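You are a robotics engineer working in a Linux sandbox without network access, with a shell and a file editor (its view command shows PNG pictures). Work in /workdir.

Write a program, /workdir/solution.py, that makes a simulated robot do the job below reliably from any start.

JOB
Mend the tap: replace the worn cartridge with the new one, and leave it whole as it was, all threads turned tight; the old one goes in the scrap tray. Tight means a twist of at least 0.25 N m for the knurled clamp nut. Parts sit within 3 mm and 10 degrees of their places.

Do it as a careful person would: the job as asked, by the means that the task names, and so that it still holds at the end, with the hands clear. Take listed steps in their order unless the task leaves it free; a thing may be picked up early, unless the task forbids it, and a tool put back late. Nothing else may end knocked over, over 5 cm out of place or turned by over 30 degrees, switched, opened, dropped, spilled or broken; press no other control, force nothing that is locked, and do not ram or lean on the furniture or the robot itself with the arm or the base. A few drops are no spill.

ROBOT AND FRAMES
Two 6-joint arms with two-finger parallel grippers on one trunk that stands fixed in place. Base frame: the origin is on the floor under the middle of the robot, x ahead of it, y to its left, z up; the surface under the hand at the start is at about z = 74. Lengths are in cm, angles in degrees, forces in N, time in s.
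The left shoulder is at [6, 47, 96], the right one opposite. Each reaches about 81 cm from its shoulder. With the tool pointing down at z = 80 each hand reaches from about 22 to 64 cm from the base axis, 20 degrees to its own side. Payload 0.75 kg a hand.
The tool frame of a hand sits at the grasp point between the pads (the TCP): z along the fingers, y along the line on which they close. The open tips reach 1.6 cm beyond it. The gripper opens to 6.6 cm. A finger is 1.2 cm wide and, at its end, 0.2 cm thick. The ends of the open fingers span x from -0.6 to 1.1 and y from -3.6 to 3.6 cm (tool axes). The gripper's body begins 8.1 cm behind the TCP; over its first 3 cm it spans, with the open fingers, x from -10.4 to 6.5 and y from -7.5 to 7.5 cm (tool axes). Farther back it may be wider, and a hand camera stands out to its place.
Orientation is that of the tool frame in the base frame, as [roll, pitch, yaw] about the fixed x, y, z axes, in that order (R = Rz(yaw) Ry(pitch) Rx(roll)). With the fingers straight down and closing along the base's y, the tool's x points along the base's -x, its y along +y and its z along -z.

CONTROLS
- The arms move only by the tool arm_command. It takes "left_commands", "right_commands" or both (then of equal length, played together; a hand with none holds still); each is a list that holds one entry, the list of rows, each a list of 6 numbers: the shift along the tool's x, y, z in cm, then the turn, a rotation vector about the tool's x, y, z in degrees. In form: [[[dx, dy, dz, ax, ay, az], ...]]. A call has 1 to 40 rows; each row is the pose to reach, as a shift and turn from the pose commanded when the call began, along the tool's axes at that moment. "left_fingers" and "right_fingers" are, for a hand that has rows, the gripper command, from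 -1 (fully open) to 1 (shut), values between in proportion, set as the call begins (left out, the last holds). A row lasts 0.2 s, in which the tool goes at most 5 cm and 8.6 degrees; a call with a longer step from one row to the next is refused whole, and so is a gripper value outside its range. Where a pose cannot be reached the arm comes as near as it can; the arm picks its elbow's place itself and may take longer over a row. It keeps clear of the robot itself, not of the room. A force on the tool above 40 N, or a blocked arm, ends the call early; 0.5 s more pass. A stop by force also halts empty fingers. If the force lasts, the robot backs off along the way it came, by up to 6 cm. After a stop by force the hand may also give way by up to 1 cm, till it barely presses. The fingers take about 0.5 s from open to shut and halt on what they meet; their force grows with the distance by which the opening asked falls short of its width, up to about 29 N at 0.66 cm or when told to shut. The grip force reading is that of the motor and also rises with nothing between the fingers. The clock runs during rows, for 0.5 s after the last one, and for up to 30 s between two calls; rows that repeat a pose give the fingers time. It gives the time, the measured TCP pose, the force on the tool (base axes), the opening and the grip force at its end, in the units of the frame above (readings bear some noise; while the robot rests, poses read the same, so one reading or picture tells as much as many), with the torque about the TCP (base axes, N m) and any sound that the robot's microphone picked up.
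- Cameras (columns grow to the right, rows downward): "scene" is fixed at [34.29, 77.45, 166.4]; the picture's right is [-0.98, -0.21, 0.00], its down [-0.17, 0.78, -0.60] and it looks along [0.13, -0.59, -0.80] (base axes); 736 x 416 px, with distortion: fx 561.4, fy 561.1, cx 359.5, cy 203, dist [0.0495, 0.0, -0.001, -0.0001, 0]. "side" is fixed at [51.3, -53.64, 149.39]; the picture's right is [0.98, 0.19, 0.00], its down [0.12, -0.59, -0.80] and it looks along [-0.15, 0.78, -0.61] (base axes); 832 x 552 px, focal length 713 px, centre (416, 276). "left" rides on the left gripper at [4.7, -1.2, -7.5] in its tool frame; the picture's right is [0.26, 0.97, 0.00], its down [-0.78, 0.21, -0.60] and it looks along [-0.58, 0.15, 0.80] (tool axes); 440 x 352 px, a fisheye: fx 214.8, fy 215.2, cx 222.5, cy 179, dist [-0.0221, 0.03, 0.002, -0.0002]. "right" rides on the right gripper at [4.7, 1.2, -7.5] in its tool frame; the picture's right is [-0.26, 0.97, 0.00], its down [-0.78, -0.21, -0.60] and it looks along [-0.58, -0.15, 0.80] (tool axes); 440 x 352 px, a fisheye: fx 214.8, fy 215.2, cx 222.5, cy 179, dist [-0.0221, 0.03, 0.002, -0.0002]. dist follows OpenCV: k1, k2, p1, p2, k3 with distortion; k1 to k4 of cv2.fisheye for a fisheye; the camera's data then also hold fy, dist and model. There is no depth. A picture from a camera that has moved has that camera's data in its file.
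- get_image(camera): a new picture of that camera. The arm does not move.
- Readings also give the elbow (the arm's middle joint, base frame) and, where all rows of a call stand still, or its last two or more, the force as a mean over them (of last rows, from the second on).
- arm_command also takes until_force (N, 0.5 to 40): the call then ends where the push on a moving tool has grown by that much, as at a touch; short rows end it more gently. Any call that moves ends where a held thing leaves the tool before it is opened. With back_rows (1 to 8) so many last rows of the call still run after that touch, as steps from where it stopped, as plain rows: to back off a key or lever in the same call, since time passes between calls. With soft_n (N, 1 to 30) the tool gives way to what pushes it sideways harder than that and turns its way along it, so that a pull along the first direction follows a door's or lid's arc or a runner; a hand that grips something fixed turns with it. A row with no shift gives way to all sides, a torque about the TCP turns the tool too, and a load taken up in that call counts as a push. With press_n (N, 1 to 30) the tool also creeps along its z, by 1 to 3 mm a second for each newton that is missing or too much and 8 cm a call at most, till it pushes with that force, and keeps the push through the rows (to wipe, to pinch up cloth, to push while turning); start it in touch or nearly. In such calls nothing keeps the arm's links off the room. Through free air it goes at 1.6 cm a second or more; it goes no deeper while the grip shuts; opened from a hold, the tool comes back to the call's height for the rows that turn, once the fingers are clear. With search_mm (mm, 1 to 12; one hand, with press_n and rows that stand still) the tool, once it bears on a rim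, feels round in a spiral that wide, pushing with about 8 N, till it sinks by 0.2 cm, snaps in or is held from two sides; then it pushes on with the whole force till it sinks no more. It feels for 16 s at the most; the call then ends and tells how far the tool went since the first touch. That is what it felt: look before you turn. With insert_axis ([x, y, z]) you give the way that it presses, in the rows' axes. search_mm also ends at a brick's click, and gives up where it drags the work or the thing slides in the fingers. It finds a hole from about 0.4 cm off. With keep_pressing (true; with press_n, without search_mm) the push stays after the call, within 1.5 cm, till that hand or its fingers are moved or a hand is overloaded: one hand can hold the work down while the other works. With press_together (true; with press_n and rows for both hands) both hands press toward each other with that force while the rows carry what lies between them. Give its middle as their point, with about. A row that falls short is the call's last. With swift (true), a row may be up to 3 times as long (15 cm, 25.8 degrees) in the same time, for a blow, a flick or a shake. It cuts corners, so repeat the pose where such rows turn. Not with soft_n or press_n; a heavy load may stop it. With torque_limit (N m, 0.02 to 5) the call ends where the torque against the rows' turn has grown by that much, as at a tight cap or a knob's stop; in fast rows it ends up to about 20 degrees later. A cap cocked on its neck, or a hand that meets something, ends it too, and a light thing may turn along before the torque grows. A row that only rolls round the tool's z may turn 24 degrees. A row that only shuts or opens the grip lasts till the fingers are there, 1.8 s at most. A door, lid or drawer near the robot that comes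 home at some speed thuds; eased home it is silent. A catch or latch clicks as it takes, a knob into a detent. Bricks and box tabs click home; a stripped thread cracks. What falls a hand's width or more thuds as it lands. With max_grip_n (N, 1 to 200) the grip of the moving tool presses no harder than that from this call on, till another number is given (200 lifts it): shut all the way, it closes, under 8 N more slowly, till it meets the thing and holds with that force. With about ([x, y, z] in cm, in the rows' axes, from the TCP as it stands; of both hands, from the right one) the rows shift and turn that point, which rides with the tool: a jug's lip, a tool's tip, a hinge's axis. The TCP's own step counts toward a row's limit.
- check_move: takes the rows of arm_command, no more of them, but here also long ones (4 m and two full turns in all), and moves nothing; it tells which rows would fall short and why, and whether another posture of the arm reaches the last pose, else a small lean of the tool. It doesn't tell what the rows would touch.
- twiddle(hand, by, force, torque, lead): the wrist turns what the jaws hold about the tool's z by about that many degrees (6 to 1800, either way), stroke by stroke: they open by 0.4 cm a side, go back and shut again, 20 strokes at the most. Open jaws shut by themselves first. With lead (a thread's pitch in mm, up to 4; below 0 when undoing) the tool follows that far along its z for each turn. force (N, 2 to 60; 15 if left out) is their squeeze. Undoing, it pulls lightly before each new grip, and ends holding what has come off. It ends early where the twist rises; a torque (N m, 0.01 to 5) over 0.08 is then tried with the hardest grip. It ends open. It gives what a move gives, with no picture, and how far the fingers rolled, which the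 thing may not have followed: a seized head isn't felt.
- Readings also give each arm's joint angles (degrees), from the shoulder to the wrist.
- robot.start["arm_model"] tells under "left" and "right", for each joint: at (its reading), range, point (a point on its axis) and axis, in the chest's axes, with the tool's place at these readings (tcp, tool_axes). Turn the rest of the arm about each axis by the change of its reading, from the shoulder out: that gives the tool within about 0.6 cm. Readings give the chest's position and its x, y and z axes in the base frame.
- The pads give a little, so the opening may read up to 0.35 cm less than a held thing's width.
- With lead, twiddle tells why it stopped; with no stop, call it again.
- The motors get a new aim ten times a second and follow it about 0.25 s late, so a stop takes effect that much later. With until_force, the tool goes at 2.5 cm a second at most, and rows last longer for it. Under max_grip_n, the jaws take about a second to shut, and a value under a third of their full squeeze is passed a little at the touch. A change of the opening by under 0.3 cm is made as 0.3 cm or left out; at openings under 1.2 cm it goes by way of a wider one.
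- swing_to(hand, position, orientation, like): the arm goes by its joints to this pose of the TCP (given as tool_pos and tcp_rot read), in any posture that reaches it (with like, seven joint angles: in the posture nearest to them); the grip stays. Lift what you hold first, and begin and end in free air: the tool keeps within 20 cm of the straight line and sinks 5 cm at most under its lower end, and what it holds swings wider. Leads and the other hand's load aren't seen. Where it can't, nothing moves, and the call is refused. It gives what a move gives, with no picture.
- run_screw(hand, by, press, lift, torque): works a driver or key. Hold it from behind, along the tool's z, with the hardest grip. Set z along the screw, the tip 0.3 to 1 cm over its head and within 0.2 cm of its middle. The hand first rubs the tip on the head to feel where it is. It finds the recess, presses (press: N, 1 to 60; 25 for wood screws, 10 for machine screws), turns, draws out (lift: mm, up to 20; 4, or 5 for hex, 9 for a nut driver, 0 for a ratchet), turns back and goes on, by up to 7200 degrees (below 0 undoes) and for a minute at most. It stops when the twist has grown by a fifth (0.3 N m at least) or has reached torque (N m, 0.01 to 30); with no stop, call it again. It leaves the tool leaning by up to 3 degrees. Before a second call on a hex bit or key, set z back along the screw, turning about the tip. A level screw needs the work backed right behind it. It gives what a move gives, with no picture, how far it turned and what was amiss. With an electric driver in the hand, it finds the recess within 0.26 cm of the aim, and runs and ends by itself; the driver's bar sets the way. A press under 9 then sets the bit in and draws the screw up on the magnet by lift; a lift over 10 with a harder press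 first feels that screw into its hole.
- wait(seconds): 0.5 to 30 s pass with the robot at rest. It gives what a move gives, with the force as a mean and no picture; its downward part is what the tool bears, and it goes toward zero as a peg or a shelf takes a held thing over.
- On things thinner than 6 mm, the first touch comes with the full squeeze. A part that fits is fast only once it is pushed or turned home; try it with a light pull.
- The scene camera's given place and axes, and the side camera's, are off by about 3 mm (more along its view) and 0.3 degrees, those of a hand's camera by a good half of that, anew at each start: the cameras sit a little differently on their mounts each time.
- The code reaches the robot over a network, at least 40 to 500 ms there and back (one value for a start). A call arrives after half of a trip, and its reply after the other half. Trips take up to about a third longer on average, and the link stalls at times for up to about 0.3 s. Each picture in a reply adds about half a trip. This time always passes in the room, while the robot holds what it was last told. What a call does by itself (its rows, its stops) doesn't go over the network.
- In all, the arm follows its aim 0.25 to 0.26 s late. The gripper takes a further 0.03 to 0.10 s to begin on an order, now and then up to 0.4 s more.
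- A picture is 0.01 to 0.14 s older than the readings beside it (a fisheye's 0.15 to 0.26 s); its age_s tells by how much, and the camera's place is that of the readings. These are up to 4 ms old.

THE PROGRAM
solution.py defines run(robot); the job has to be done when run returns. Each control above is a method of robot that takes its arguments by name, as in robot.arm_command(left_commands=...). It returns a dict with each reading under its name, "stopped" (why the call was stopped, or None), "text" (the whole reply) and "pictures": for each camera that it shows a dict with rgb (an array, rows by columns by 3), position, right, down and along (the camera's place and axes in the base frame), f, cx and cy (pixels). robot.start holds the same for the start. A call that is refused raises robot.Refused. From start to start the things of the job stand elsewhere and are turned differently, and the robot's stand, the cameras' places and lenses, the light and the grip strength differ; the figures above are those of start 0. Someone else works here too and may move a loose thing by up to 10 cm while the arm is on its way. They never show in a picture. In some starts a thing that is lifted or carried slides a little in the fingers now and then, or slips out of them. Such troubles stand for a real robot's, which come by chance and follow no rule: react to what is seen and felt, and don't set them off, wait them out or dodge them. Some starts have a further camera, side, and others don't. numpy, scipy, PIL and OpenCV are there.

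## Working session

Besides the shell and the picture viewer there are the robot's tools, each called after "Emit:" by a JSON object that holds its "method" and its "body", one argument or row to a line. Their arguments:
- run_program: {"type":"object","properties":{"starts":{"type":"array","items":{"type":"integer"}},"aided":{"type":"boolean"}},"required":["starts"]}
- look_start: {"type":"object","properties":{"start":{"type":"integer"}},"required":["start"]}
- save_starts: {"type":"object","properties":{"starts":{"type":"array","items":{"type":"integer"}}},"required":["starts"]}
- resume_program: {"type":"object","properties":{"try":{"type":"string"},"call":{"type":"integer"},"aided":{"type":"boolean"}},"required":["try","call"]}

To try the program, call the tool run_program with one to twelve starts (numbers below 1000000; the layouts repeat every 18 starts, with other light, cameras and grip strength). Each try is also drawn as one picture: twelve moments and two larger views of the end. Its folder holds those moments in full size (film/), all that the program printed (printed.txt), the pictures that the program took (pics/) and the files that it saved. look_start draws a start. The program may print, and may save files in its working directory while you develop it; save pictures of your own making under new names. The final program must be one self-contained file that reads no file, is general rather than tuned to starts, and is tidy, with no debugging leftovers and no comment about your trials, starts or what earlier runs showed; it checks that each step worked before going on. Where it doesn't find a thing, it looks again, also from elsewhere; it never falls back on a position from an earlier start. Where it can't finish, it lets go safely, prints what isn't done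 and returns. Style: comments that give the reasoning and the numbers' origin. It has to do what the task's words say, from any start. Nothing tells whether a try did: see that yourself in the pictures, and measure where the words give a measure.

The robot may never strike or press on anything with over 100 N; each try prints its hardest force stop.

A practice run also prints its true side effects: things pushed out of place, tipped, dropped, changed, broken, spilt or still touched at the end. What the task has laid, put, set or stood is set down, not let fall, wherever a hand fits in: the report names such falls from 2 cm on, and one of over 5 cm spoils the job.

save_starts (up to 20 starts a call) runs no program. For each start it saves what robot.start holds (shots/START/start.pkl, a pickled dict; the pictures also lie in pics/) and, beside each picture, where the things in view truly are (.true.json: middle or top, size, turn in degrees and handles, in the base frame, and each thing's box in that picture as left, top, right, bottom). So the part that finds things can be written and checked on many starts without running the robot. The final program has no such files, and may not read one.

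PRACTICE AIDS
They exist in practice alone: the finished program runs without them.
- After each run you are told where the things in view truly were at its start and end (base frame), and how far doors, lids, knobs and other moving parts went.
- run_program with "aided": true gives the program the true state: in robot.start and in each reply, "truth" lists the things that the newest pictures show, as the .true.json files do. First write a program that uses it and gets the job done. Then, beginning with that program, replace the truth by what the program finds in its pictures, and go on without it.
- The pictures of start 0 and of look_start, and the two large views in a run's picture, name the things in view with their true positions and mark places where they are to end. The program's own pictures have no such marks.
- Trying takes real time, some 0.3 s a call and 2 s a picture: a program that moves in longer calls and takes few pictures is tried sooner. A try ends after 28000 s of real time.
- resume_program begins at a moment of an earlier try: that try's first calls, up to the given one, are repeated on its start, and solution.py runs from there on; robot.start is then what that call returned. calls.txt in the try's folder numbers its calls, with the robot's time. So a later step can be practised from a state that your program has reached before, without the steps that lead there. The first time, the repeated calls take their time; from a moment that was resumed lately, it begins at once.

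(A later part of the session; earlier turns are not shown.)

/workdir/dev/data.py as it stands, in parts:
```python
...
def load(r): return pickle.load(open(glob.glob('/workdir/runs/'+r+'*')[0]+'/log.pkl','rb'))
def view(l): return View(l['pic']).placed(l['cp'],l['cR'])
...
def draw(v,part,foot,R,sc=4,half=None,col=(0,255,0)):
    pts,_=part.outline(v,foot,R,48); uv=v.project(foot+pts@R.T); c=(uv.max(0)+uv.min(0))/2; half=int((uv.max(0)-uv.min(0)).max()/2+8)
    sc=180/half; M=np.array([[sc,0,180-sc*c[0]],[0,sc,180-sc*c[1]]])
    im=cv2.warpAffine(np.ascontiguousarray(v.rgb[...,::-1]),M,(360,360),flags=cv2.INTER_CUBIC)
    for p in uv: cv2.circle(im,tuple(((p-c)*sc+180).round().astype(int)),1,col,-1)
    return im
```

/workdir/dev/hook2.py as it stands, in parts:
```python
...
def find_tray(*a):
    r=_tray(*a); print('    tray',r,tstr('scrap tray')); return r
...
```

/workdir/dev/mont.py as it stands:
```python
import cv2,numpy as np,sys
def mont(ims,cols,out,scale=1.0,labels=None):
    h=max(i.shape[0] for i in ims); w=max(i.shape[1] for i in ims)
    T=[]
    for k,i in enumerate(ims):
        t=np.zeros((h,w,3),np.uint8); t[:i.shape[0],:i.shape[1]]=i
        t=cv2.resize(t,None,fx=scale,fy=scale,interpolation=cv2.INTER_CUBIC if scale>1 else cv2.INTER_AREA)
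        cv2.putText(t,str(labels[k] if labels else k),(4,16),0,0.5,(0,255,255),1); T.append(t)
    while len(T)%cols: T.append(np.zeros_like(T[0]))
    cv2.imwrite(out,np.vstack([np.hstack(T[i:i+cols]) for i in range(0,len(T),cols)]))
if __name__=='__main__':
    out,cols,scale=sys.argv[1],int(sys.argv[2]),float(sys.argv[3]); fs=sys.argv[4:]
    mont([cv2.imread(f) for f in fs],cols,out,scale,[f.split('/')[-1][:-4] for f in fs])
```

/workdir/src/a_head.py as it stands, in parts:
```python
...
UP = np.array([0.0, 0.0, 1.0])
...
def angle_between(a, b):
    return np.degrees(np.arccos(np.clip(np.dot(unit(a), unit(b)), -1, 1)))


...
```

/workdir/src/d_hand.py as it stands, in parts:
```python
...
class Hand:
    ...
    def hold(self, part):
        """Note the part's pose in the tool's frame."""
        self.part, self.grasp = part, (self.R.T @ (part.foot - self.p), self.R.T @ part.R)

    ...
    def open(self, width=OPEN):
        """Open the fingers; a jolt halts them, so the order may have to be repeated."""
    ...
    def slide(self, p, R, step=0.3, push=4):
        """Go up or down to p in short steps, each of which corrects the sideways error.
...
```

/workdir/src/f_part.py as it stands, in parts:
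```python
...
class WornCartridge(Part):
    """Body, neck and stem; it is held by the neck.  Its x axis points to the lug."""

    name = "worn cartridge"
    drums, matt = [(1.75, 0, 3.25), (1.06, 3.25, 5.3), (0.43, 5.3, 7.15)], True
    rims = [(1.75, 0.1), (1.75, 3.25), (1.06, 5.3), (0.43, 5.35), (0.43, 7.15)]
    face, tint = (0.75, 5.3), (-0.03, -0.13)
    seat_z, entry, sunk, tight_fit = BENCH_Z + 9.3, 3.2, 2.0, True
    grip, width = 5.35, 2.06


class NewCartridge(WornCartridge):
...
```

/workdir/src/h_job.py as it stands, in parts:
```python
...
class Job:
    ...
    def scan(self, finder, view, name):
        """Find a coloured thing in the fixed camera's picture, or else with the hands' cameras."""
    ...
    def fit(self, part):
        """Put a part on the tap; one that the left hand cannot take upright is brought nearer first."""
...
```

```bash
cd /workdir && head -330 src/h_job.py
```

```text
# ---------------------------------------------------------------------------------------------
# The job
# ---------------------------------------------------------------------------------------------

class Job:
    HOVER = 6.0         # cm over a grasp: the fingertips clear every part, and the camera sees it
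    SEEN = 0.5          # the share of a part's contours that counts as seeing it
    MOVED = 11.0        # cm: somebody may move a loose thing by 10

    def __init__(self, robot):
        self.robot, self.bench = robot, Bench()
        self.left, self.right = Hand(robot, "left", self.bench), Hand(robot, "right", self.bench)
        self.scene = View(robot.start["pictures"]["scene"])
        self.lever, self.shroud, self.nut, self.ring = Lever(), Shroud(), Nut(), Ring()
        self.worn, self.new = WornCartridge(), NewCartridge()
        self.parts = [self.lever, self.shroud, self.nut, self.ring, self.worn, self.new]
        self.tap = self.tray = None
        self.taken = []     # places on the bench that turned out not to be bare

    # -- finding things -----------------------------------------------------------------------

    def overview(self):
        """A new picture of the fixed camera, in the map's frame, with the arms out of the way."""
        for hand in (self.right, self.left):
            hand.park()
        picture = self.robot.get_image(camera="scene")["pictures"]["scene"]
        return View(picture).placed(self.scene.p, self.scene.R)

    def survey(self):
        """Map the bench, and measure the tap's axis and the direction of its lever."""
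        hand, views = self.left, [self.overview(), self.scene]
        block = next((b for b in map(find_block, views) if b is not None), None)
        if block is None:
            raise Trouble("the tap was not found")
        self.bench.hidden = np.array([[*block[:2], z, 4.0] for z in (79, 83, 87, 91)])
        for view in views:
            self.bench.add(view)
        top, sights = at_height(block, LEVER_TOP), []
        for yaw, z in ((0, 97), (0, 95), (90, 95), (-90, 95), (-170, 95)):
            hand.travel(at_height(top, z), tool_rot(yaw))
            view = hand.look(learn=True)
            dots = find_dots(view, top, 4 if z > 95 else 1)
            if dots is not None and hand.score > 0.6:
                top = view.hit(dots, LEVER_TOP).mean(0)
                sights.append((view.p, *view.rays(dots)))
        if len(sights) < 3:
            raise Trouble("the tap's lever was not found")
        origins, to_red, to_blue = np.moveaxis(sights, 1, 0)
        red, blue = meet(origins, to_red)[0], meet(origins, to_blue)[0]
        top = (red + blue) / 2
        self.tap, self.lever.aim = at_height(top, BENCH_Z), bearing(blue - red) - 90
        # The fixed camera's distance is known to 1 % only; the tap's height sets the scale.
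        self.bench.hidden = np.array([[*top[:2], z, 3.5] for z in (79, 83, 87, 91)])
        self.bench.rescale((LEVER_TOP - BENCH_Z) / (top[2] - BENCH_Z), self.tap)
        self.scene, hand.matched_at = self.bench.views[0], None
        for part in self.parts[:5]:
            part.foot = at_height(self.tap, part.seat_z)
        self.lever.R = turn(UP * self.lever.aim)
        self.tray = self.scan(find_tray, self.scene, "scrap tray")
        self.new.foot = self.scan(find_blue, self.scene, self.new.name)

    def lookouts(self, centre):
        """Pictures from travelling height, round a place; each with the middle of what it shows."""
        for offset in ((0, 0), (-12, 0), (0, -14), (0, 14), (12, 0), (-12, -14), (-12, 14), (12, -14), (12, 14)):
            place = at_height(centre[:2] + offset, Hand.TRAVEL_Z)
            hand = min((self.left, self.right), key=lambda h: apart(h.shoulder, place) + 8 * (h is self.right))
            R = tool_rot(hand.azimuth(place))
            place = hand.overhead(at_height((max(place[0], 28), place[1]), 0), R)
            self.use(hand).travel(place, R)
            yield hand.look(), at_height(place + 4 * heading(hand.azimuth(place)), BENCH_Z)

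    def scan(self, finder, view, name):
        """Find a coloured thing in the fixed camera's picture, or else with the hands' cameras."""
        middle = np.array([48.0, 0.0, BENCH_Z])
        views = itertools.chain([view], (seen for seen, _ in self.lookouts(middle)))
        for place in (finder(view, middle, 32) for view in views):
            if place is not None:
                return place
        raise Trouble(f"the {name} was not found")

    def stands(self, view, part, near, reach, floor=0.0):
        """Whether a picture shows the part standing near a place; if so, its pose is noted."""
        seen, foot, R = part.fit(view, at_height(near, BENCH_Z + floor), upright(part.R), reach, 0.15, 1.5)
        if seen > self.SEEN:
            part.foot, part.R = foot, upright(R)
        return seen > self.SEEN

    def sits(self, view, part):
        """Whether a picture shows the part on the tap; if so, its pose is noted."""
        seen, foot, R = part.fit(view, at_height(self.tap, part.foot[2]), upright(part.R), 0.2, 1.2, 2)
        if seen > self.SEEN:
            part.foot, part.R = foot, upright(R)
        return seen > self.SEEN

    def seek(self, part):
        """Find a part that is not where it was."""
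        for view, middle in self.lookouts(part.foot):
            if self.stands(view, part, middle, self.MOVED):
                return
        raise Trouble(f"the {part.name} was not found")

    def look_down_on(self, place, z):
        """A picture with the left camera, which is 4.8 cm off the tool's axis, over a place."""
        hand = self.use(self.left)
        for wrist in (0, 90, 160):
            R = tool_rot(hand.azimuth(place) + wrist)
            p = at_height(place - 0.85 * R @ hand.mount, z)
            if hand.reaches(p, R):
                break
        hand.travel(p, R)
        return hand.look()

    def read_notch(self):
        """Measure the empty seat: the collar's middle, and the gap in its brass rim."""
        for z in (92, 94, 91):
            view = self.look_down_on(self.tap, z)
            seen, foot, _ = Collar().fit(view, at_height(self.tap, Collar.seat_z), np.eye(3), 0.4, 0.2, 1)
            notch, clarity = find_mark(view, foot + 1.4 * UP, 1.95, 0.9)
            if seen > self.SEEN and clarity > 3:
                self.tap, self.new.aim = at_height(foot, BENCH_Z), notch
                return
        raise Trouble("the notch for the cartridge's lug was not found")

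    def read_lug(self):
        """Measure the direction of the new cartridge's lug, which stands out seen from above."""
        new = self.new
        for _ in range(4):
            view = self.look_down_on(new.foot, BENCH_Z + 9.5)
            if not (self.stands(view, new, new.foot, 1.5) or self.stands(view, new, new.foot, self.MOVED)):
                self.seek(new)
            elif apart(view.p, new.foot) < 1.8:
                lug, clarity = find_mark(view, new.foot + 3.2 * UP, 1.92, 0.75)
                if clarity > 3:
                    new.R, new.lug_read_at = turn(UP * lug), new.foot
                    return
        raise Trouble("the new cartridge's lug was not found")

    # -- choosing hands and places ------------------------------------------------------------

    def use(self, hand):
        """Get the other arm out of this one's way."""
        (self.right if hand is self.left else self.left).park()
        return hand

    def serves(self, hand, lean, part, place):
        """Whether a hand that leans so far reaches a part here, clear of what stands round it."""
        R = tool_rot(hand.azimuth(place), lean)
        p = part.grasp_point(at_height(place, BENCH_Z), R)
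        # The collar's rim, the spout (rising to 12.3 cm at 16 from the axis), a cartridge's top.
        points = [at_height(self.tap + 2.75 * heading(a), COLLAR_Z) for a in range(0, 360, 45)]
        points += [self.tap + d * heading(self.lever.aim) + (7.5 + 0.3 * d) * UP for d in range(4, 19, 2)]
        points += [other.foot + 7.3 * UP for other in (self.worn, self.new) if other is not part]
        q = (np.array(points) - p) @ R
        gaps = np.maximum(0, np.c_[np.abs(q[:, 0] + 1.95) - 8.45, np.abs(q[:, 1]) - 7.5, q[:, 2] + 8.1])
        return hand.reaches(p + self.HOVER * UP, R) and np.linalg.norm(gaps, axis=1).min() > 0.8

    def way(self, part, *places):
        """The hand and the lean that serve all these places: the left, upright, if it can."""
        for hand, lean in ((self.left, 0), (self.left, 15), (self.right, 0), (self.right, 15), (self.left, 25),
                           (self.right, 25), (self.left, 33), (self.right, 33), (self.left, 42), (self.right, 42)):
            if all(self.serves(hand, lean, part, place) for place in places):
                return hand, lean
        raise Trouble(f"the {part.name} is, or has to go, out of reach")

    def free_spot(self, part, near, *ways):
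        """The nearest bare place on the bench that the left hand, upright, and these ways serve."""
        others = [other.foot + span * other.R[:, 0] for other in self.parts if other is not part
                  for span in other.spans if not other.on_tap()] + self.taken
        places = [np.array([x, y, BENCH_Z]) for x in range(28, 60, 2) for y in range(-12, 64, 2)]
        for place in sorted(places, key=lambda place: apart(place, near)):
            points = [place + span * heading(0) for span in part.spans]
            # The gripper's body stands out by 12.8 cm, the tap's by 2.75.
            if (apart(place, self.tap) > 16 and apart(place, self.left.shoulder) < 54
                    and apart(place, self.tray) > 12
                    and all(apart(point, other) > 9.5 for point in points for other in others)
                    and all(self.serves(*way, part, place) for way in ((self.left, 0), *ways))
                    and all(self.bench.is_bare(point, 5) for point in points)):
                return place
        raise Trouble(f"there is no room for the {part.name}")

    # -- taking and putting down --------------------------------------------------------------

    def grip(self, hand, part, R, lean=0):
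        """Come down on a part from just over it, and shut the fingers."""
        p = part.grasp_point(part.foot, R)
        hand.move(p + 2.2 * UP, R)
        if not hand.slide(p, R, step=0.8) and hand.p[2] > p[2] + 0.4:
            hand.relax()
            raise Mishap(f"something was in the way to the {part.name}")
        hand.relax()
        hand.shut(part.squeeze)
        if abs(hand.width - part.width) > 0.3:
            raise Mishap(f"the {part.name} was not gripped")
        # Closing brings the part to the middle between the fingers.
        part.foot = part.foot - hand.R[:, 1] * (hand.R[:, 1] @ (part.foot + part.grip * UP - hand.p))
        hand.lean = lean
        hand.hold(part)

    def draw_off(self, part):
        """Pull the held part up off the tap.  The hand gives way sideways, or the part would jam."""
        hand = self.left
        for _ in range(4):
            hand.press(30, 2.0, way=UP, soft_n=3)
            if hand.load()[0][2] > part.seat_z + part.entry + 0.3:
                return True
        return False

    def approach_on_tap(self, part):
        """Bring the open hand over a part on the tap, and see that it is there."""
        hand, R = self.use(self.left), tool_rot(self.lever.aim)
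        for height in (4.0, 6.0):
            hand.travel(part.grasp_point(part.foot, R) + height * UP, R)
            if self.sits(hand.look(), part):
                return R
        raise Trouble(f"the {part.name} is not on the tap")

    def take_off(self, part):
        """Take a part off the tap, and keep it in the left hand."""
        R = self.approach_on_tap(part)
        if part is self.nut:
            return self.unscrew()
        part.foot = at_height(self.tap, part.seat_z if part.foot[2] < part.seat_z + 0.45 else part.foot[2])
        self.grip(self.left, part, R)
        if not self.draw_off(part):
            raise Mishap(f"the {part.name} does not come off")

    def grip_for(self, part, *places):
        """The hand, lean and yaw for picking a part up to take it to these places."""
        hand, lean = self.way(part, part.foot, *places)
        azimuth = hand.azimuth(part.foot)
        if (hand, lean) != (self.left, 0) or part.aim is None:
            return hand, lean, azimuth
        if part is self.new and (part.lug_read_at is None or apart(part.lug_read_at, part.foot) > 0.8):
            self.read_lug()
        # As the hand will stand at the tap, so far as the wrist turns (175 degrees either way).
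        yaw = bearing(part.R[:, 0]) - part.aim + self.lever.aim
        return hand, lean, azimuth + np.clip(wrap(yaw - azimuth), -165, 165)

    def pick_up(self, part, *places):
        """Pick a part up from the bench.  It is looked at first, for it may have been moved."""
        for _ in range(6):
            hand, lean, yaw = self.grip_for(part, *places)
            R, was = tool_rot(yaw, lean), (part.foot, part.R)
            self.use(hand).travel(part.grasp_point(part.foot, R) + self.HOVER * UP, R)
            view = hand.look()
            if not (self.stands(view, part, part.foot, 2) or self.stands(view, part, part.foot, self.MOVED)):
                self.seek(part)
            elif (apart(part.foot, was[0]) < (0.8 if part is self.new and lean == 0 else 2)
                  and angle_between(part.R[:, 0], was[1][:, 0]) < 8):
                self.grip(hand, part, R, lean)
                hand.lift(hand.p[2] + 4)
                return hand
        raise Trouble(f"the {part.name} could not be picked up")

    def carry(self, hand, foot, yaw):
        """Bring the held part upright to a place, and look how it sits in the fingers there."""
        part = hand.part
        hand.travel(*hand.carrying_to(foot, yaw))
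        view = hand.look()
        seen, part.foot, part.R = part.fit(view, *hand.load(), 0.8, 1.0, 5)
        if seen < self.SEEN - 0.1:
            part.foot, part.R = hand.load()
        hand.hold(part)
        return view

    def set_down(self, hand, place, yaw, floor=0.0):
        """Lower the held part till it bears, let go, and see that it stands."""
        part = hand.part
        hand.move(*hand.carrying_to(at_height(place, BENCH_Z + floor + 1.8), yaw))
        for _ in range(3):
            z = hand.p[2]
            hand.press(3, 1.8)
            if hand.load()[0][2] < BENCH_Z + floor + 0.25 or hand.p[2] > z - 0.1:
                break
        part.foot, part.R = hand.load()
        if part.foot[2] > BENCH_Z + floor + 1.0:
            self.taken.append(place)
            raise Mishap(f"something was in the way of the {part.name}")
        hand.open()
        hand.lift(hand.p[2] + self.HOVER)
        if not self.stands(hand.look(), part, part.foot, 2, floor):
            raise Mishap(f"the {part.name} does not stand where it was put")

    def stand_aside(self, hand, near, *ways):
        """Stand the held part on a bare place of the bench."""
        part = hand.part
        for _ in range(4):
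            place = self.free_spot(part, near, (hand, hand.lean), *ways)
            yaw = hand.azimuth(place) if len(part.spans) == 1 else -bearing(tool_rot(0) @ hand.grasp[1][:, 0])
            # From 3 cm beyond it, the camera sees the place past the held part.
            view = self.carry(hand, hand.overhead(place + 3 * heading(yaw), tool_rot(yaw, hand.lean))
                              - part.grip * UP, yaw)
            if self.bench.shows_bare(view, place, 3):
                return self.set_down(hand, place, yaw)
            self.taken.append(place)
        raise Trouble(f"there is no room for the {part.name}")

    def put_on(self, part):
        """Lower the held part onto the tap and push it home, feeling for the way in if it catches."""
        hand = self.left

        def pose(over_seat):
            yaw = self.lever.aim if part.aim is None else part.aim - bearing(tool_rot(0) @ hand.grasp[1][:, 0])
            return hand.carrying_to(at_height(self.tap, part.seat_z + over_seat), yaw), yaw

        def over_seat():
            return hand.load()[0][2] - part.seat_z
        self.carry(hand, at_height(self.tap, part.seat_z + part.entry + 2.5), pose(0)[1])
        for above in (1.6, 0.9, 0.4):
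            hand.correct(*pose(part.entry + above)[0])
        hand.press(4, 0.8 + part.entry / 1.6)
        if over_seat() > part.sunk:
            hand.press(7, 0.4, search_mm=4)
        if over_seat() > part.sunk:
            raise Mishap(f"the {part.name} did not find its way in")
        # Push fits take up to 25 N.  A push that is not straight jams, so the hand gives way sideways.
        for force in (15, 28, 30, 30) if part.tight_fit else ():
            before = over_seat()
            hand.press(force, 2.4, soft_n=3)
            if over_seat() < 0.2 and over_seat() > before - 0.1:
                break
        if part.tight_fit and over_seat() > 0.4:
            raise Mishap(f"the {part.name} does not go home")
        part.foot, part.R = hand.load()
        hand.open()

    def check_seat(self, part, most):
        """Back off, and see that the part sits at most so far over its seat, the right way round."""
```

```bash
cd /workdir && tail -n +331 src/h_job.py; cat dev/hook.py dev/hook2.py dev/e15.py dev/mk.sh
```

```text
        hand = self.left
        hand.lift(hand.p[2] + 4.5)
        if not (self.sits(hand.look(), part) and part.foot[2] < part.seat_z + most
                and (part is not self.lever or abs(wrap(bearing(part.R[:, 0]) - part.aim)) < 7)):
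            raise Mishap(f"the {part.name} does not sit right")

    # -- the nut ------------------------------------------------------------------------------

    def reach_round_nut(self, wrist):
        """Bring the open fingers round the nut, on its axis, with the wrist at one end of its range."""
        hand, nut = self.left, self.nut
        p = at_height(self.tap, nut.foot[2] + nut.grip)
        hand.roll(wrist - hand.wrist)
        hand.look()
        R = tool_rot(hand.azimuth(self.tap) + wrist)
        hand.move(p + 2 * UP, R)
        hand.slide(p, R, step=0.7)
        hand.relax()

    def unscrew(self):
        """Turn the nut in strokes of 320 degrees till it lifts off."""
        hand, nut = self.left, self.nut
        rise = nut.PITCH * 320 / 360
        strokes = max(1, int(np.ceil((nut.seat_z + nut.THREAD - min(nut.foot[2], nut.seat_z + 0.1)) / rise)))
        self.reach_round_nut(-160)
        for stroke in range(1, 10):
            hand.shut()
            if abs(hand.width - nut.width) > 0.3:
                raise Mishap("the clamp nut was not gripped")
            hand.roll(320, rise)
            if stroke >= strokes + 1:
                nut.foot = at_height(self.tap, nut.seat_z + nut.THREAD)
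                hand.lean = 0
                hand.hold(nut)
                hand.press(8, 1.6, way=UP, soft_n=3)
                if hand.load()[0][2] > nut.seat_z + nut.THREAD + 0.6 and self.draw_off(nut):
                    return
            hand.open()
            hand.roll(-160 - hand.wrist)
        raise Trouble("the clamp nut does not come off")

    def screw_on(self):
        """Run the nut down with a light grip, which slips at the end; then tighten it by degrees."""
        hand, nut, turned = self.left, self.nut, 0.0
        self.reach_round_nut(160)
        for _ in range(9):
            hand.shut(15)
            start = hand.wrist
            hand.roll(-160 - start, -nut.PITCH * 320 / 360, pace=15, torque_limit=0.2)
            turned += start - hand.wrist
            met = hand.stopped
            if met and hand.wrist > -130:
                hand.relax()
                if self.tighten():
                    break
            hand.open()
            hand.roll(160 - hand.wrist)
        else:
            raise Mishap("the clamp nut does not get tight")
        hand.relax()
        hand.open()

    def tighten(self):
        """Add to the twist till it reads 0.5 N m: the 0.25 asked, the wrist's friction and a margin."""
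        hand, start = self.left, self.left.wrist
        hand.shut()
        for _ in range(20):
            if hand.moment[2] > 0.5:
                return True
            if hand.wrist < start - 25:
                break
            # The wrist's twist grows by 0.17 N m for each degree that its command leads.
            hand.roll(-np.clip((0.6 - hand.moment[2]) / 0.17, 1, 3))
        return False

    # -- the steps ----------------------------------------------------------------------------

    def recover(self, part):
        """After a mishap, get the part to stand on the bench or sit on the tap, and know where."""
        for hand in (self.left, self.right):
            if hand.part and hand.width > 1:
                if apart(hand.p, self.tap) < 2:
                    self.draw_off(part)
                self.stand_aside(hand, self.tap + [-8, 18, 0])
            elif np.linalg.norm(hand.p - hand.home) > 5:
                if hand.part:
                    part.foot = hand.load()[0]
                hand.open()
                hand.lift(hand.p[2] + 4)
                if apart(part.foot, self.tap) < 2 and part.on_tap():
                    part.foot = at_height(self.tap, part.seat_z + 0.7)
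                else:
                    part.foot = at_height(part.foot, BENCH_Z)

    def persist(self, step, part):
        """Do a step; after a mishap, begin it again from where the part has got to."""
        for _ in range(4):
            try:
                return step(part)
            except Mishap as mishap:
                print(f"{mishap}; trying again")
                self.recover(part)
        raise Trouble(f"the {part.name} could not be handled")

    def remove(self, part):
        if part.on_tap():
            self.take_off(part)
            self.stand_aside(self.left, self.tap + [-8, 18, 0])

    def scrap(self, worn):
        """Take the worn cartridge to the tray, changing the grip on the way if the tray is far."""
        hand = self.left if worn.on_tap() else None
        if hand:
            self.take_off(worn)
        for _ in range(6):
            hand = hand or self.pick_up(worn, self.tray)
            if not self.serves(hand, hand.lean, worn, self.tray):
                self.stand_aside(hand, (self.tap + self.tray) / 2, self.way(worn, self.tray))
                hand = None
                continue
            yaw = hand.azimuth(self.tray)
            view = self.carry(hand, at_height(self.tray, BENCH_Z + self.HOVER), yaw)
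            tray, was = find_tray(view, self.tray, self.MOVED), self.tray
            self.tray = self.scan(find_tray, self.overview(), "scrap tray") if tray is None else tray
            if tray is not None and apart(tray, was) < 2.5:
                return self.set_down(hand, tray, yaw, floor=0.4)
        raise Trouble("the worn cartridge did not get to the tray")

    def fit(self, part):
        """Put a part on the tap; one that the left hand cannot take upright is brought nearer first."""
        if part.on_tap():
            self.remove(part)
        hand = self.pick_up(part)
        while (hand, hand.lean) != (self.left, 0):
            self.stand_aside(hand, (self.tap + part.foot) / 2)
            hand = self.pick_up(part)
        self.put_on(part)
        if part is self.nut:
            self.check_seat(part, part.sunk)
            self.screw_on()
        self.check_seat(part, 0.5 if part is self.new else 0.3)

    def steps(self):
        """The job, as (what is still to do, how)."""
        yield "finding the tap", self.survey
        for part in (self.lever, self.shroud, self.nut, self.ring):
            yield f"taking off the {part.name}", functools.partial(self.persist, self.remove, part)
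        yield "scrapping the worn cartridge", functools.partial(self.persist, self.scrap, self.worn)
        yield "finding the notch", self.read_notch
        for part in (self.new, self.ring, self.nut, self.shroud, self.lever):
            yield f"fitting the {part.name}", functools.partial(self.persist, self.fit, part)

    def leave(self):
        """Put down what a hand still holds, and get the hands clear."""
        for hand in (self.left, self.right):
            if hand.part:
                with contextlib.suppress(Trouble, self.robot.Refused):
                    self.recover(hand.part)
            with contextlib.suppress(Trouble, self.robot.Refused):
                if hand.width < hand.OPEN - 0.3:
                    hand.open()
                hand.park()


def run(robot):
    job = Job(robot)
    steps = list(job.steps())
    for done, (_, step) in enumerate(steps):
        try:
            step()
        except (Trouble, robot.Refused) as trouble:
            print(f"Stopped: {trouble}.  Not done: {', '.join(name for name, _ in steps[done:])}.")
            break
    else:
        print("The tap is mended, and the worn cartridge is in the scrap tray.")
    job.leave()


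# ======================= dev only =======================
import pickle, time
np.set_printoptions(precision=2, suppress=True, linewidth=200)
LOG = []; WALL = []; CALLS = []; T0 = time.time()
TRUTH = {}
class Spy:
    def __init__(s, robot): s.r = robot; s.start = robot.start; s.Refused = robot.Refused; s.n = 0; s.last = robot.start
    def __getattr__(s, name):
        f = getattr(s.r, name)
        def call(**kw):
            t0 = time.time(); d = f(**kw); s.n += 1; WALL.append((name, time.time() - t0)); s.last = d if 'time_s' in d else s.last
            if 'pictures' in d and d['pictures']:
                s.pic = d
                for t in d.get('truth', []): TRUTH[t['name']] = t
            if d.get('stopped'): print('   STOP', s.n, d['stopped'].split('; the commanded')[0][:130])
            for l in d['text'].split('\n'):
                if 'sound' in l or 'microphone' in l: print('   SOUND', s.n, l[:200])
            return d
        return call
_look = Hand.look
def look(self, *a, tag='', **k):
    v = _look(self, *a, **k); d = self.robot.pic
    LOG.append(dict(tag=tag, n=self.robot.n, side=self.side, pic=d['pictures'][self.side], truth=d.get('truth'), cp=v.p, cR=v.R, p=self.p, R=self.R, width=self.width, score=self.score, mount=self.mount, mount_R=self.mount_R))
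    if VERBOSE: print('look', len(LOG) - 1, tag, 'n', self.robot.n, '%.2f' % self.score, self.shift, turn_of(self.twist))
    return v
Hand.look = look
VERBOSE = True
def show(h, tag=''):
    print(tag, 'n', h.robot.n, 'p', h.p, 'lead', h.aim_p - h.read_p, 'F', h.force, 'M', h.moment, 'w', h.width, 'j6 %.0f' % h.wrist, (h.stopped or '')[:60])
def brief(*names):
    for t in TRUTH.values():
        if any(n in t['name'] for n in names): print('     T', t['name'], t.get('centre'), t['yaw'], t.get('tilt'), t.get('foot_top_z'))
def save():
    pickle.dump(LOG, open('log.pkl', 'wb')); pickle.dump((CALLS, WALL), open('calls.pkl', 'wb'))
    print('wall %.0f' % (time.time() - T0), {n: (sum(w[0] == n for w in WALL), round(sum(w[1] for w in WALL if w[0] == n))) for n in set(w[0] for w in WALL)})
_command = Hand._command
def command(self, rows, **k):
    try: _command(self, rows, **k)
    finally: d = self.robot.last; CALLS.append(dict(n=self.robot.n, side=self.side, aim_p=self.aim_p, aim_R=self.aim_R, p=self.read_p, R=self.read_R, F=self.force, M=self.moment, q=d[self.side + '_joint angles'], mean=d.get(self.side + '_mean force'), k=k, stopped=self.stopped, rows=len(rows), text=d['text']))
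Hand._command = command

STEPS = False
_correct = Hand.correct
def correct(self, p, R, **k):
    _correct(self, p, R, **k)
    if STEPS: print('      err', self.p - p, 'z %.2f' % self.p[2], 'lead', self.aim_p - self.read_p, 'F', self.force, 'rot', turn_of(self.R @ R.T))
Hand.correct = correct
def checkpoint(J, name):
    r = J.robot; hands = (J.left, J.right)
    J.robot = None
    for h in hands: h.robot = None
    b = J.bench; keep = b.points, b.total, b.weight; b.points = b.total = b.weight = None
    for v in b.views: v._tint = None
    def enc(o):
        if type(o).__name__ in CLASSES: return ('@', type(o).__name__, id(o), enc(o.__dict__))
        if isinstance(o, dict): return {k: enc(v) for k, v in o.items()}
        if isinstance(o, list): return [enc(v) for v in o]
        return o
    pickle.dump((enc(J), r.n, TRUTH), open(f'cp_{name}.pkl', 'wb')); print('CHECKPOINT', name, r.n)
    b.points, b.total, b.weight = keep; J.robot = r
    for h in hands: h.robot = r
CLASSES = ('Job', 'Hand', 'Bench', 'View', 'Lever', 'Shroud', 'Nut', 'Ring', 'WornCartridge', 'NewCartridge')
def restore(robot, run, name):
    import glob
    e, n, t = pickle.load(open(glob.glob(f'/workdir/runs/{run}*/cp_{name}.pkl')[0], 'rb')); TRUTH.update(t); seen = {}
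    def dec(o):
        if isinstance(o, tuple) and len(o) == 4 and isinstance(o[0], str) and o[0] == '@':
            if o[2] not in seen:
                x = seen[o[2]] = object.__new__(globals()[o[1]]); x.__dict__.update(dec(o[3]))
            return seen[o[2]]
        if isinstance(o, dict): return {k: dec(v) for k, v in o.items()}
        if isinstance(o, list): return [dec(v) for v in o]
        return o
    J = dec(e); robot.n = n; J.robot = J.left.robot = J.right.robot = robot
    J.bench.points = Bench().points; J.bench.rebuild()
    return J

def vslide(h,p,R,tag,**k):
    ok=h.slide(p,R,**k); show(h,tag+(' ok' if ok else ' HELD')); return ok
def extra(h): print('    ',[l[:200] for l in h.robot.last['text'].split('\n') if not l.startswith(('left','right','chest','time','stops so'))])


# tracing of the job's steps
KEY={'pressure ring':'pressure ring','clamp nut':'knurled clamp nut','shroud':'chrome shroud','lever':'tap lever','worn cartridge':'worn cartridge','new cartridge':'new cartridge'}
TAG=['']; VERBOSE=False; JOB=[]
def tstr(name):
    t=TRUTH.get(KEY.get(name,name))
    return '' if t is None else 'T %s y%d t%d z%.1f'%(t['centre'][:2],t['yaw'],t['tilt'],t['foot_top_z'][0])
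def trace(cls,name):
    f=getattr(cls,name)
    def g(self,*a,**k):
        old=TAG[0]; p=[x.name for x in a if isinstance(x,Part)] or [x.part.name for x in a if isinstance(x,Hand) and x.part]
        TAG[0]=name+' '+(p[0].split(' ')[0] if p else ''); r=self.robot
        print('>',name,*p,'n',r.n,'t %.0f'%r.last['time_s'],'wall %.0f'%(time.time()-T0),flush=True)
        try: return f(self,*a,**k)
        finally: TAG[0]=old
    setattr(cls,name,g)
for _n in ('survey','take_off','pick_up','stand_aside','set_down','put_on','check_seat','screw_on','read_notch','read_lug','seek','recover','leave','scrap'): trace(Job,_n)
def look2(self,*a,**k):
    v=look(self,*a,tag=TAG[0],**k)
    if self.score<.8: print('      look',len(LOG)-1,self.side,'score %.2f'%self.score,self.shift,turn_of(self.twist))
    return v
Hand.look=look2
_fit=Part.fit
def fit(self,view,foot,R,aside,height,tilt):
    q,f,Q=_fit(self,view,foot,R,aside,height,tilt)
    print('    fit',len(LOG)-1,self.name[:8],'q %.2f'%q,f,'d',f-foot,'tilt %.1f yaw %.1f'%(angle_between(Q[:,2],UP),bearing(Q[:,0])),tstr(self.name))
    if LOG: LOG[-1].setdefault('fits',[]).append((type(self).__name__,foot,R,aside,height,tilt,q,f,Q))
    return q,f,Q
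Part.fit=fit
_mark=find_mark
def find_mark(*a):
    r=_mark(*a); print('    mark %.1f clarity %.1f'%r); return r
_tray=find_tray
def find_tray(*a):
    r=_tray(*a); print('    tray',r,tstr('scrap tray')); return r
_press=Hand.press
def press(self,force,seconds,way=-UP,**k):
    p0=self.p; t0=self.robot.last['time_s']
    try: _press(self,force,seconds,way,**k)
    finally:
        c=CALLS[-1]; print('    press',force,'up' if way[2]>0 else '',k or '','%.0fs'%(self.robot.last['time_s']-t0),'d',c['p']+self.shift-p0,'F',c['F'],'| anchored d',self.read_p-c['p'],'F',self.force,'foot',self.load()[0] if self.part else '','w',self.width)
Hand.press=press
_grip=Job.grip
def grip(self,hand,part,R,lean=0):
    n=self.robot.n
    try: _grip(self,hand,part,R,lean)
    finally: print('    grip',hand.side,lean,'calls',self.robot.n-n,'w',hand.width,'j6 %.0f'%hand.wrist,'held',hand.grasp[0] if hand.part else None,'F',hand.force)
Job.grip=grip
_roll=Hand.roll
def roll(self,angle,*a,**k):
    w=self.wrist; _roll(self,angle,*a,**k)
    if self.width<6 and TAG[0].startswith(('screw','take_off clamp')): print('    roll %.1f -> %.1f'%(angle,self.wrist-w),'Mz',self.moment[2],'p',self.p,'F',self.force,'w',self.width)
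Hand.roll=roll
_run=run
_Job=Job
def run(robot):
    try: _run(Spy(robot))
    finally: save()
def run(robot):
  robot=Spy(robot)
  try:
    J=restore(robot,'011','apart')
    J.lever,J.shroud,J.nut,J.ring,J.worn,J.new=J.parts=[Lever(),Shroud(),Nut(),Ring(),WornCartridge(),NewCartridge()]
    J.taken=[]; J.lever.aim=J.spout
    for h in (J.left,J.right): h.part=None; h.lean=0; h.home=np.array([28.0, 1.05 * h.shoulder[1], 104.0])
    for p,f in zip(J.parts,[(44,36.8),(33.85,36.95),(31.85,47.7),(41.72,47.95),(34.2,21.6),(42.3,5)]): p.foot=at_height(f,74)
    J.tray=find_tray(J.scene,(48,0),32)
    J.read_notch(); print(J.tap)
    J.fit(J.new)
    J.take_off(J.new); J.stand_aside(J.left,np.array([36,8,74.]))
    J.scrap(J.worn)
  finally: save()
#!/bin/bash
# mk.sh extra.py ... : solution.py = src/*.py + extras
cd /workdir/dev; cat ../src/*.py "$@" > ../solution.py; python3 -m py_compile ../solution.py && wc -l ../solution.py
```

```bash
cd /workdir && cat dev/data.py dev/lib.py dev/sl.py; ls runs; cat runs/019*/printed.txt | head -60
```

```text
from lib import *
KEY={'ring':'pressure ring','nut':'knurled clamp nut','shroud':'chrome shroud','lever':'tap lever','worn':'worn cartridge','new':'new cartridge'}
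def load(r): return pickle.load(open(glob.glob('/workdir/runs/'+r+'*')[0]+'/log.pkl','rb'))
def view(l): return View(l['pic']).placed(l['cp'],l['cR'])
def true_foot(l,k):
    t=[t for t in (l['truth'] or []) if t['name']==KEY[k]]
    if not t: return None,None
    t=t[0]; c=np.array(t['centre'],float); H={'ring':1,'nut':2.6,'shroud':3.7,'lever':2.6}.get(k,7.3)
    if k=='lever': c=c-3.55*heading(t['yaw']+90)
    if k in('new','worn'): c=c-0.15*heading(t['yaw']-90)
    return at_height(c,sum(t['foot_top_z'])/2-H/2),t
def draw(v,part,foot,R,sc=4,half=None,col=(0,255,0)):
    pts,_=part.outline(v,foot,R,48); uv=v.project(foot+pts@R.T); c=(uv.max(0)+uv.min(0))/2; half=int((uv.max(0)-uv.min(0)).max()/2+8)
    sc=180/half; M=np.array([[sc,0,180-sc*c[0]],[0,sc,180-sc*c[1]]])
    im=cv2.warpAffine(np.ascontiguousarray(v.rgb[...,::-1]),M,(360,360),flags=cv2.INTER_CUBIC)
    for p in uv: cv2.circle(im,tuple(((p-c)*sc+180).round().astype(int)),1,col,-1)
    return im
import glob,pickle,json,time,sys
exec(''.join(open(f).read() for f in sorted(glob.glob('/workdir/src/*.py'))))
np.set_printoptions(precision=2, suppress=True, linewidth=160)
from mont import mont
def start(s): return pickle.load(open(f'/workdir/shots/{s}/start.pkl','rb'))
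def truth(s):
    o={}
    for f in glob.glob(f'/workdir/shots/{s}/pics/*.true.json'):
        for t in json.load(open(f))['things']: o[t['name']]=t
    return o
import sys,pickle,cv2,numpy as np
from mont import mont
import glob
run=sorted(glob.glob('/workdir/runs/'+sys.argv[1]+'*'))[-1]
L=pickle.load(open(run+'/log.pkl','rb')); cols=int(sys.argv[2]); sc=float(sys.argv[3])
def parse(a):
    o=[]
    for x in a.split(','):
        o+=list(range(int(x.split('-')[0]),min(len(L),int(x.split('-')[1])+1))) if '-' in x else [int(x)]
    return o
idx=parse(sys.argv[4]) if len(sys.argv)>4 and sys.argv[4]!='all' else range(len(L))
crop=[int(i) for i in sys.argv[5].split(',')] if len(sys.argv)>5 else [0,0,2000,2000]
mont([np.ascontiguousarray(L[i]['pic']['rgb'][crop[1]:crop[3],crop[0]:crop[2],::-1]) for i in idx],cols,'/workdir/v/a.png',sc,[f'{i} {L[i]["tag"]}' for i in idx])
002_start0
003_start0
004_start0
005_start1
005_start15
005_start4
006_start0
007_start0
008_start0
009_start4
010_start4
011_start14
012_start14
013_start14
014_start14
015_start14
016_start14
017_start14
018_start14
019_start14
    tray None T [56.3, 1.4] y-34 t0 z74.0
> read_notch n 325 t 442 wall 2
    fit 0  q 0.77 [49.34 19.76 85.1 ] d [ 0.02 -0.04  0.  ] tilt 0.0 yaw 0.0 
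    mark -179.8 clarity 10.2
[49.34 19.76 74.  ]
> pick_up new cartridge n 329 t 451 wall 12
> read_lug n 329 t 451 wall 12
    fit 1 new cart q 0.61 [42.26  5.04 73.98] d [-0.04  0.04 -0.02] tilt 0.8 yaw 0.0 T [42.0, 5.2] y106 t0 z74.0
    mark 16.2 clarity 72.8
    fit 2 new cart q 0.72 [42.23  5.06 74.01] d [-0.03  0.02  0.01] tilt 0.4 yaw 16.2 T [42.0, 5.2] y106 t0 z74.0
    grip left 0 calls 7 w 2.06 j6 -112 held [0.2  0.02 5.23] F [-1.   0.5  0.8]
> put_on new cartridge n 346 t 480 wall 46
    fit 3 new cart q 0.63 [49.63 19.77 88.55] d [0.24 0.08 0.1 ] tilt 3.1 yaw 180.0 T [48.9, 19.9] y-91 t0 z88.5
    press 4   4s d [ 0.09  0.09 -0.58] F [0.5 0.9 6.5] | anchored d [ 0.02 -0.01  0.  ] F [-1.3  1.5  8.4] foot [49.41 19.71 86.43] w 2.06
   STOP 357 stopped in row 2 (left hand): it sank and bears again, or is held from two sides
    press 7  {'search_mm': 4} 8s d [ 0.39  0.12 -1.07] F [ 1.1 -2.1  2.5] | anchored d [0.   0.01 0.  ] F [-0.3  0.   6.3] foot [49.78 19.91 85.36] w 2.06
wall 88 {'get_image': (4, 4), 'swing_to': (2, 3), 'arm_command': (27, 76)}
Traceback (most recent call last):
  File "solution.py", line 1604, in run
    J.fit(J.new)
    ~~~~~^^^^^^^
  File "solution.py", line 1413, in fit
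    self.put_on(part)
    ~~~~~~~~~~~^^^^^^
  File "solution.py", line 1549, in g
    try: return f(self,*a,**k)
                ~^^^^^^^^^^^^^
  File "solution.py", line 1263, in put_on
    raise Mishap(f"the {part.name} did not find its way in")
<run_path>.Mishap: the new cartridge did not find its way in
```

```bash
cd /workdir/dev && cat > t18.py <<'E'
from data import *
L=load('019'); l=L[3]; v=view(l)
n,foot,R,aside,height,tilt,q,f,Q=l['fits'][0]
part=NewCartridge()
print(l['score'],l['p'],foot,angle_between(R[:,2],UP),f,Q[:,2])
ims=[draw(v,part,foot,R),draw(v,part,f,Q)]
for sl in [(0.25,0.3,1.5),(0.15,0.3,0.7),(0.8,1,2)]:
    q,f,Q=part.fit(v,foot,R,*sl); print(sl,q,f-foot,Q[:,2]); ims.append(draw(v,part,f,Q))
ims.append(cv2.resize(np.ascontiguousarray(v.rgb[...,::-1]),(360,360)))
mont(ims,3,'/workdir/v/a.png',1.5)
E
python3 t18.py
```

```text
0.9347083133583506 [49.58 19.66 93.69] [49.39 19.7  88.46] 0.4735799537161376 [49.63 19.77 88.55] [-0.05 -0.02  1.  ]
(0.25, 0.3, 1.5) 0.6216313 [0.   0.03 0.01] [-0.01 -0.01  1.  ]
(0.15, 0.3, 0.7) 0.6041697 [-0.    0.04 -0.  ] [-0.01 -0.01  1.  ]
(0.8, 1, 2) 0.6264824 [0.01 0.04 0.03] [-0.01 -0.01  1.  ]
```

View /workdir/v/a.png

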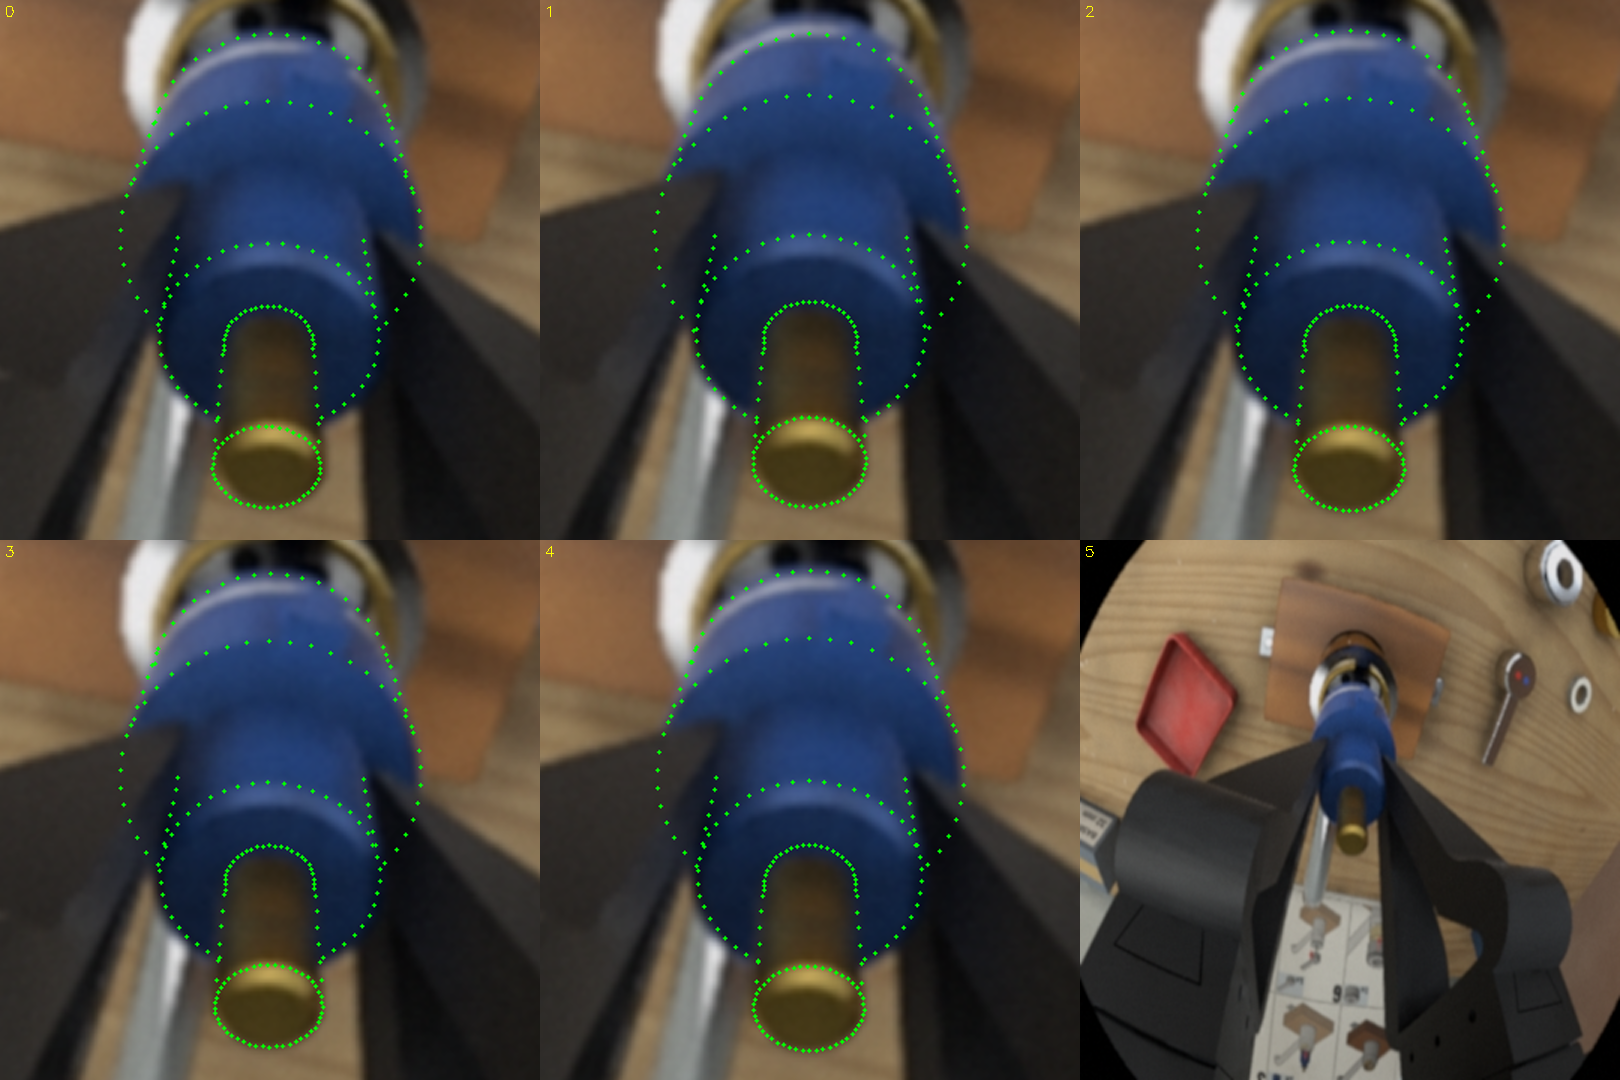

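```bash
cd /workdir && python3 - <<'E'
import re
p='src/h_job.py'; s=open(p).read()
old=s[s.index("        seen, part.foot, part.R = part.fit(view, *hand.load(), 0.8, 1.0, 5)"):s.index("        hand.hold(part)\n        return view")]
new='''        # The pose noted at the grasp is good to 2 mm; only a clearly better fit shows a slide.
        kept, slid = part.fit(view, *hand.load(), 0.25, 0.3, 1.5), part.fit(view, *hand.load(), 1.0, 1.5, 6)
        seen, part.foot, part.R = slid if slid[0] > kept[0] + 0.1 else kept
        if seen < self.SEEN - 0.1:
            part.foot, part.R = hand.load()
'''
s=s.replace(old,new); open(p,'w').write(s)
p='src/f_part.py'; s=open(p).read()
s=s.replace("BENCH_Z + 9.3, 3.2, 2.0, True","BENCH_Z + 9.3, 3.2, 2.6, True"); open(p,'w').write(s)
p='dev/e15.py'; s=open(p).read()
s=s.replace("J.tray=find_tray(J.scene,(48,0),32)","J.tray=J.scan(find_tray,J.scene,'tray')"); open(p,'w').write(s)
E
dev/mk.sh hook.py hook2.py e15.py
```

```text
1609 ../solution.py
```

Emit:
{"method": "resume_program", "body": {
  "try": "011_start14",
  "call": 325,
  "aided": true
}}

```text
start 14: the program crashed; ended at 533 s after 52 calls; force stops 0; side effects: none; picture: runs/020_start14/film.png
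truly, at the start (base frame, cm): new cartridge middle [42.0, 5.2, 77.6], turned 106.0 degrees; chrome shroud middle [49.0, 20.0, 87.0], turned -90.0 degrees; tap lever middle [52.6, 20.0, 90.2], turned -90.0 degrees; mixer scrap top [56.3, 1.4, 74.4], turned -34.0 degrees; scrap tray middle [56.3, 1.4, 75.2], turned -34.0 degrees
truly, at the end (base frame, cm): new cartridge middle [48.9, 20.0, 87.0], turned -91.0 degrees; pressure ring middle [41.2, 48.4, 74.5], turned -91.0 degrees; knurled clamp nut middle [31.3, 48.1, 75.3], turned 64.0 degrees; chrome shroud middle [33.5, 37.3, 75.9], turned -90.0 degrees; tap lever middle [47.3, 37.1, 75.3], turned -90.0 degrees; worn cartridge middle [33.8, 22.0, 77.6], turned -91.0 degrees; mixer scrap top [56.3, 1.4, 74.4], turned -34.0 degrees; scrap tray middle [56.3, 1.4, 75.2], turned -34.0 degrees; leaflet middle [85.9, 16.8, 87.3], turned -90.0 degrees
0.02  0.05  0.01] tilt 0.4 yaw 16.3 T [42.0, 5.2] y106 t0 z74.0
    grip left 0 calls 7 w 2.06 j6 -112 held [ 0.09 -0.01  5.3 ] F [-1.1  2.2  0.9]
> put_on new cartridge n 347 t 480 wall 46
    fit 4 new cart q 0.62 [49.45 19.75 88.25] d [0.03 0.02 0.03] tilt 0.6 yaw 179.8 T [49.0, 19.9] y-91 t0 z88.2
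    fit 4 new cart q 0.63 [49.74 19.76 88.28] d [0.32 0.03 0.06] tilt 3.1 yaw 179.8 T [49.0, 19.9] y-91 t0 z88.2
    press 4   4s d [ 0.09  0.01 -2.2 ] F [-1.5  1.1  5.1] | anchored d [0. 0. 0.] F [-1.6  1.4  8. ] foot [49.4  19.79 84.74] w 2.06
    press 15  {'soft_n': 3} 4s d [ 0.06 -0.02 -0.51] F [-2.3  0.3 18.9] | anchored d [-0.01  0.    0.  ] F [-1.6  0.8 10.3] foot [49.48 19.75 84.23] w 2.06
    press 28  {'soft_n': 3} 4s d [ 0.07 -0.03 -0.5 ] F [-7.5  6.1 26.6] | anchored d [-0.03 -0.01 -0.02] F [-2.   0.9 10.5] foot [49.58 19.68 83.71] w 2.06
    press 30  {'soft_n': 3} 4s d [ 0.04  0.05 -0.66] F [-7.2  3.5 29.7] | anchored d [-0.02 -0.01  0.  ] F [-2.3  0.  10.4] foot [49.68 19.67 83.06] w 2.09
    press 30  {'soft_n': 3} 4s d [ 0.02  0.02 -0.04] F [-6.2  3.9 31.8] | anchored d [-0.03 -0.01  0.01] F [-3.3  1.8  9.6] foot [49.75 19.65 83.03] w 2.09
> check_seat new cartridge n 366 t 516 wall 100
    fit 5 new cart q 0.77 [49.35 19.78 83.56] d [ 0.02 -0.    0.53] tilt 0.9 yaw -179.9 T [48.9, 20.0] y-91 t1 z83.3
> take_off new cartridge n 369 t 519 wall 104
    fit 6 new cart q 0.71 [49.33 19.8  83.53] d [ 0.    0.01 -0.03] tilt 0.6 yaw -179.9 T [48.9, 20.0] y-91 t1 z83.3
    grip left 0 calls 6 w 4.0 j6 35 held None F [ 4.8 -4.1  6.7]
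wall 119 {'swing_to': (5, 7), 'arm_command': (40, 100), 'get_image': (7, 6)}
Traceback (most recent call last):
  File "solution.py", line 1607, in run
    J.take_off(J.new); J.stand_aside(J.left,np.array([36,8,74.]))
    ~~~~~~~~~~^^^^^^^
  File "solution.py", line 1551, in g
    try: return f(self,*a,**k)
                ~^^^^^^^^^^^^^
  File "solution.py", line 1171, in take_off
    self.grip(self.left, part, R)
    ~~~~~~~~~^^^^^^^^^^^^^^^^^^^^
  File "solution.py", line 1583, in grip
    try: _grip(self,hand,part,R,lean)
         ~~~~~^^^^^^^^^^^^^^^^^^^^^^^
  File "solution.py", line 1141, in grip
    raise Mishap(f"the {part.name} was not gripped")
<run_path>.Mishap: the new cartridge was not gripped
```

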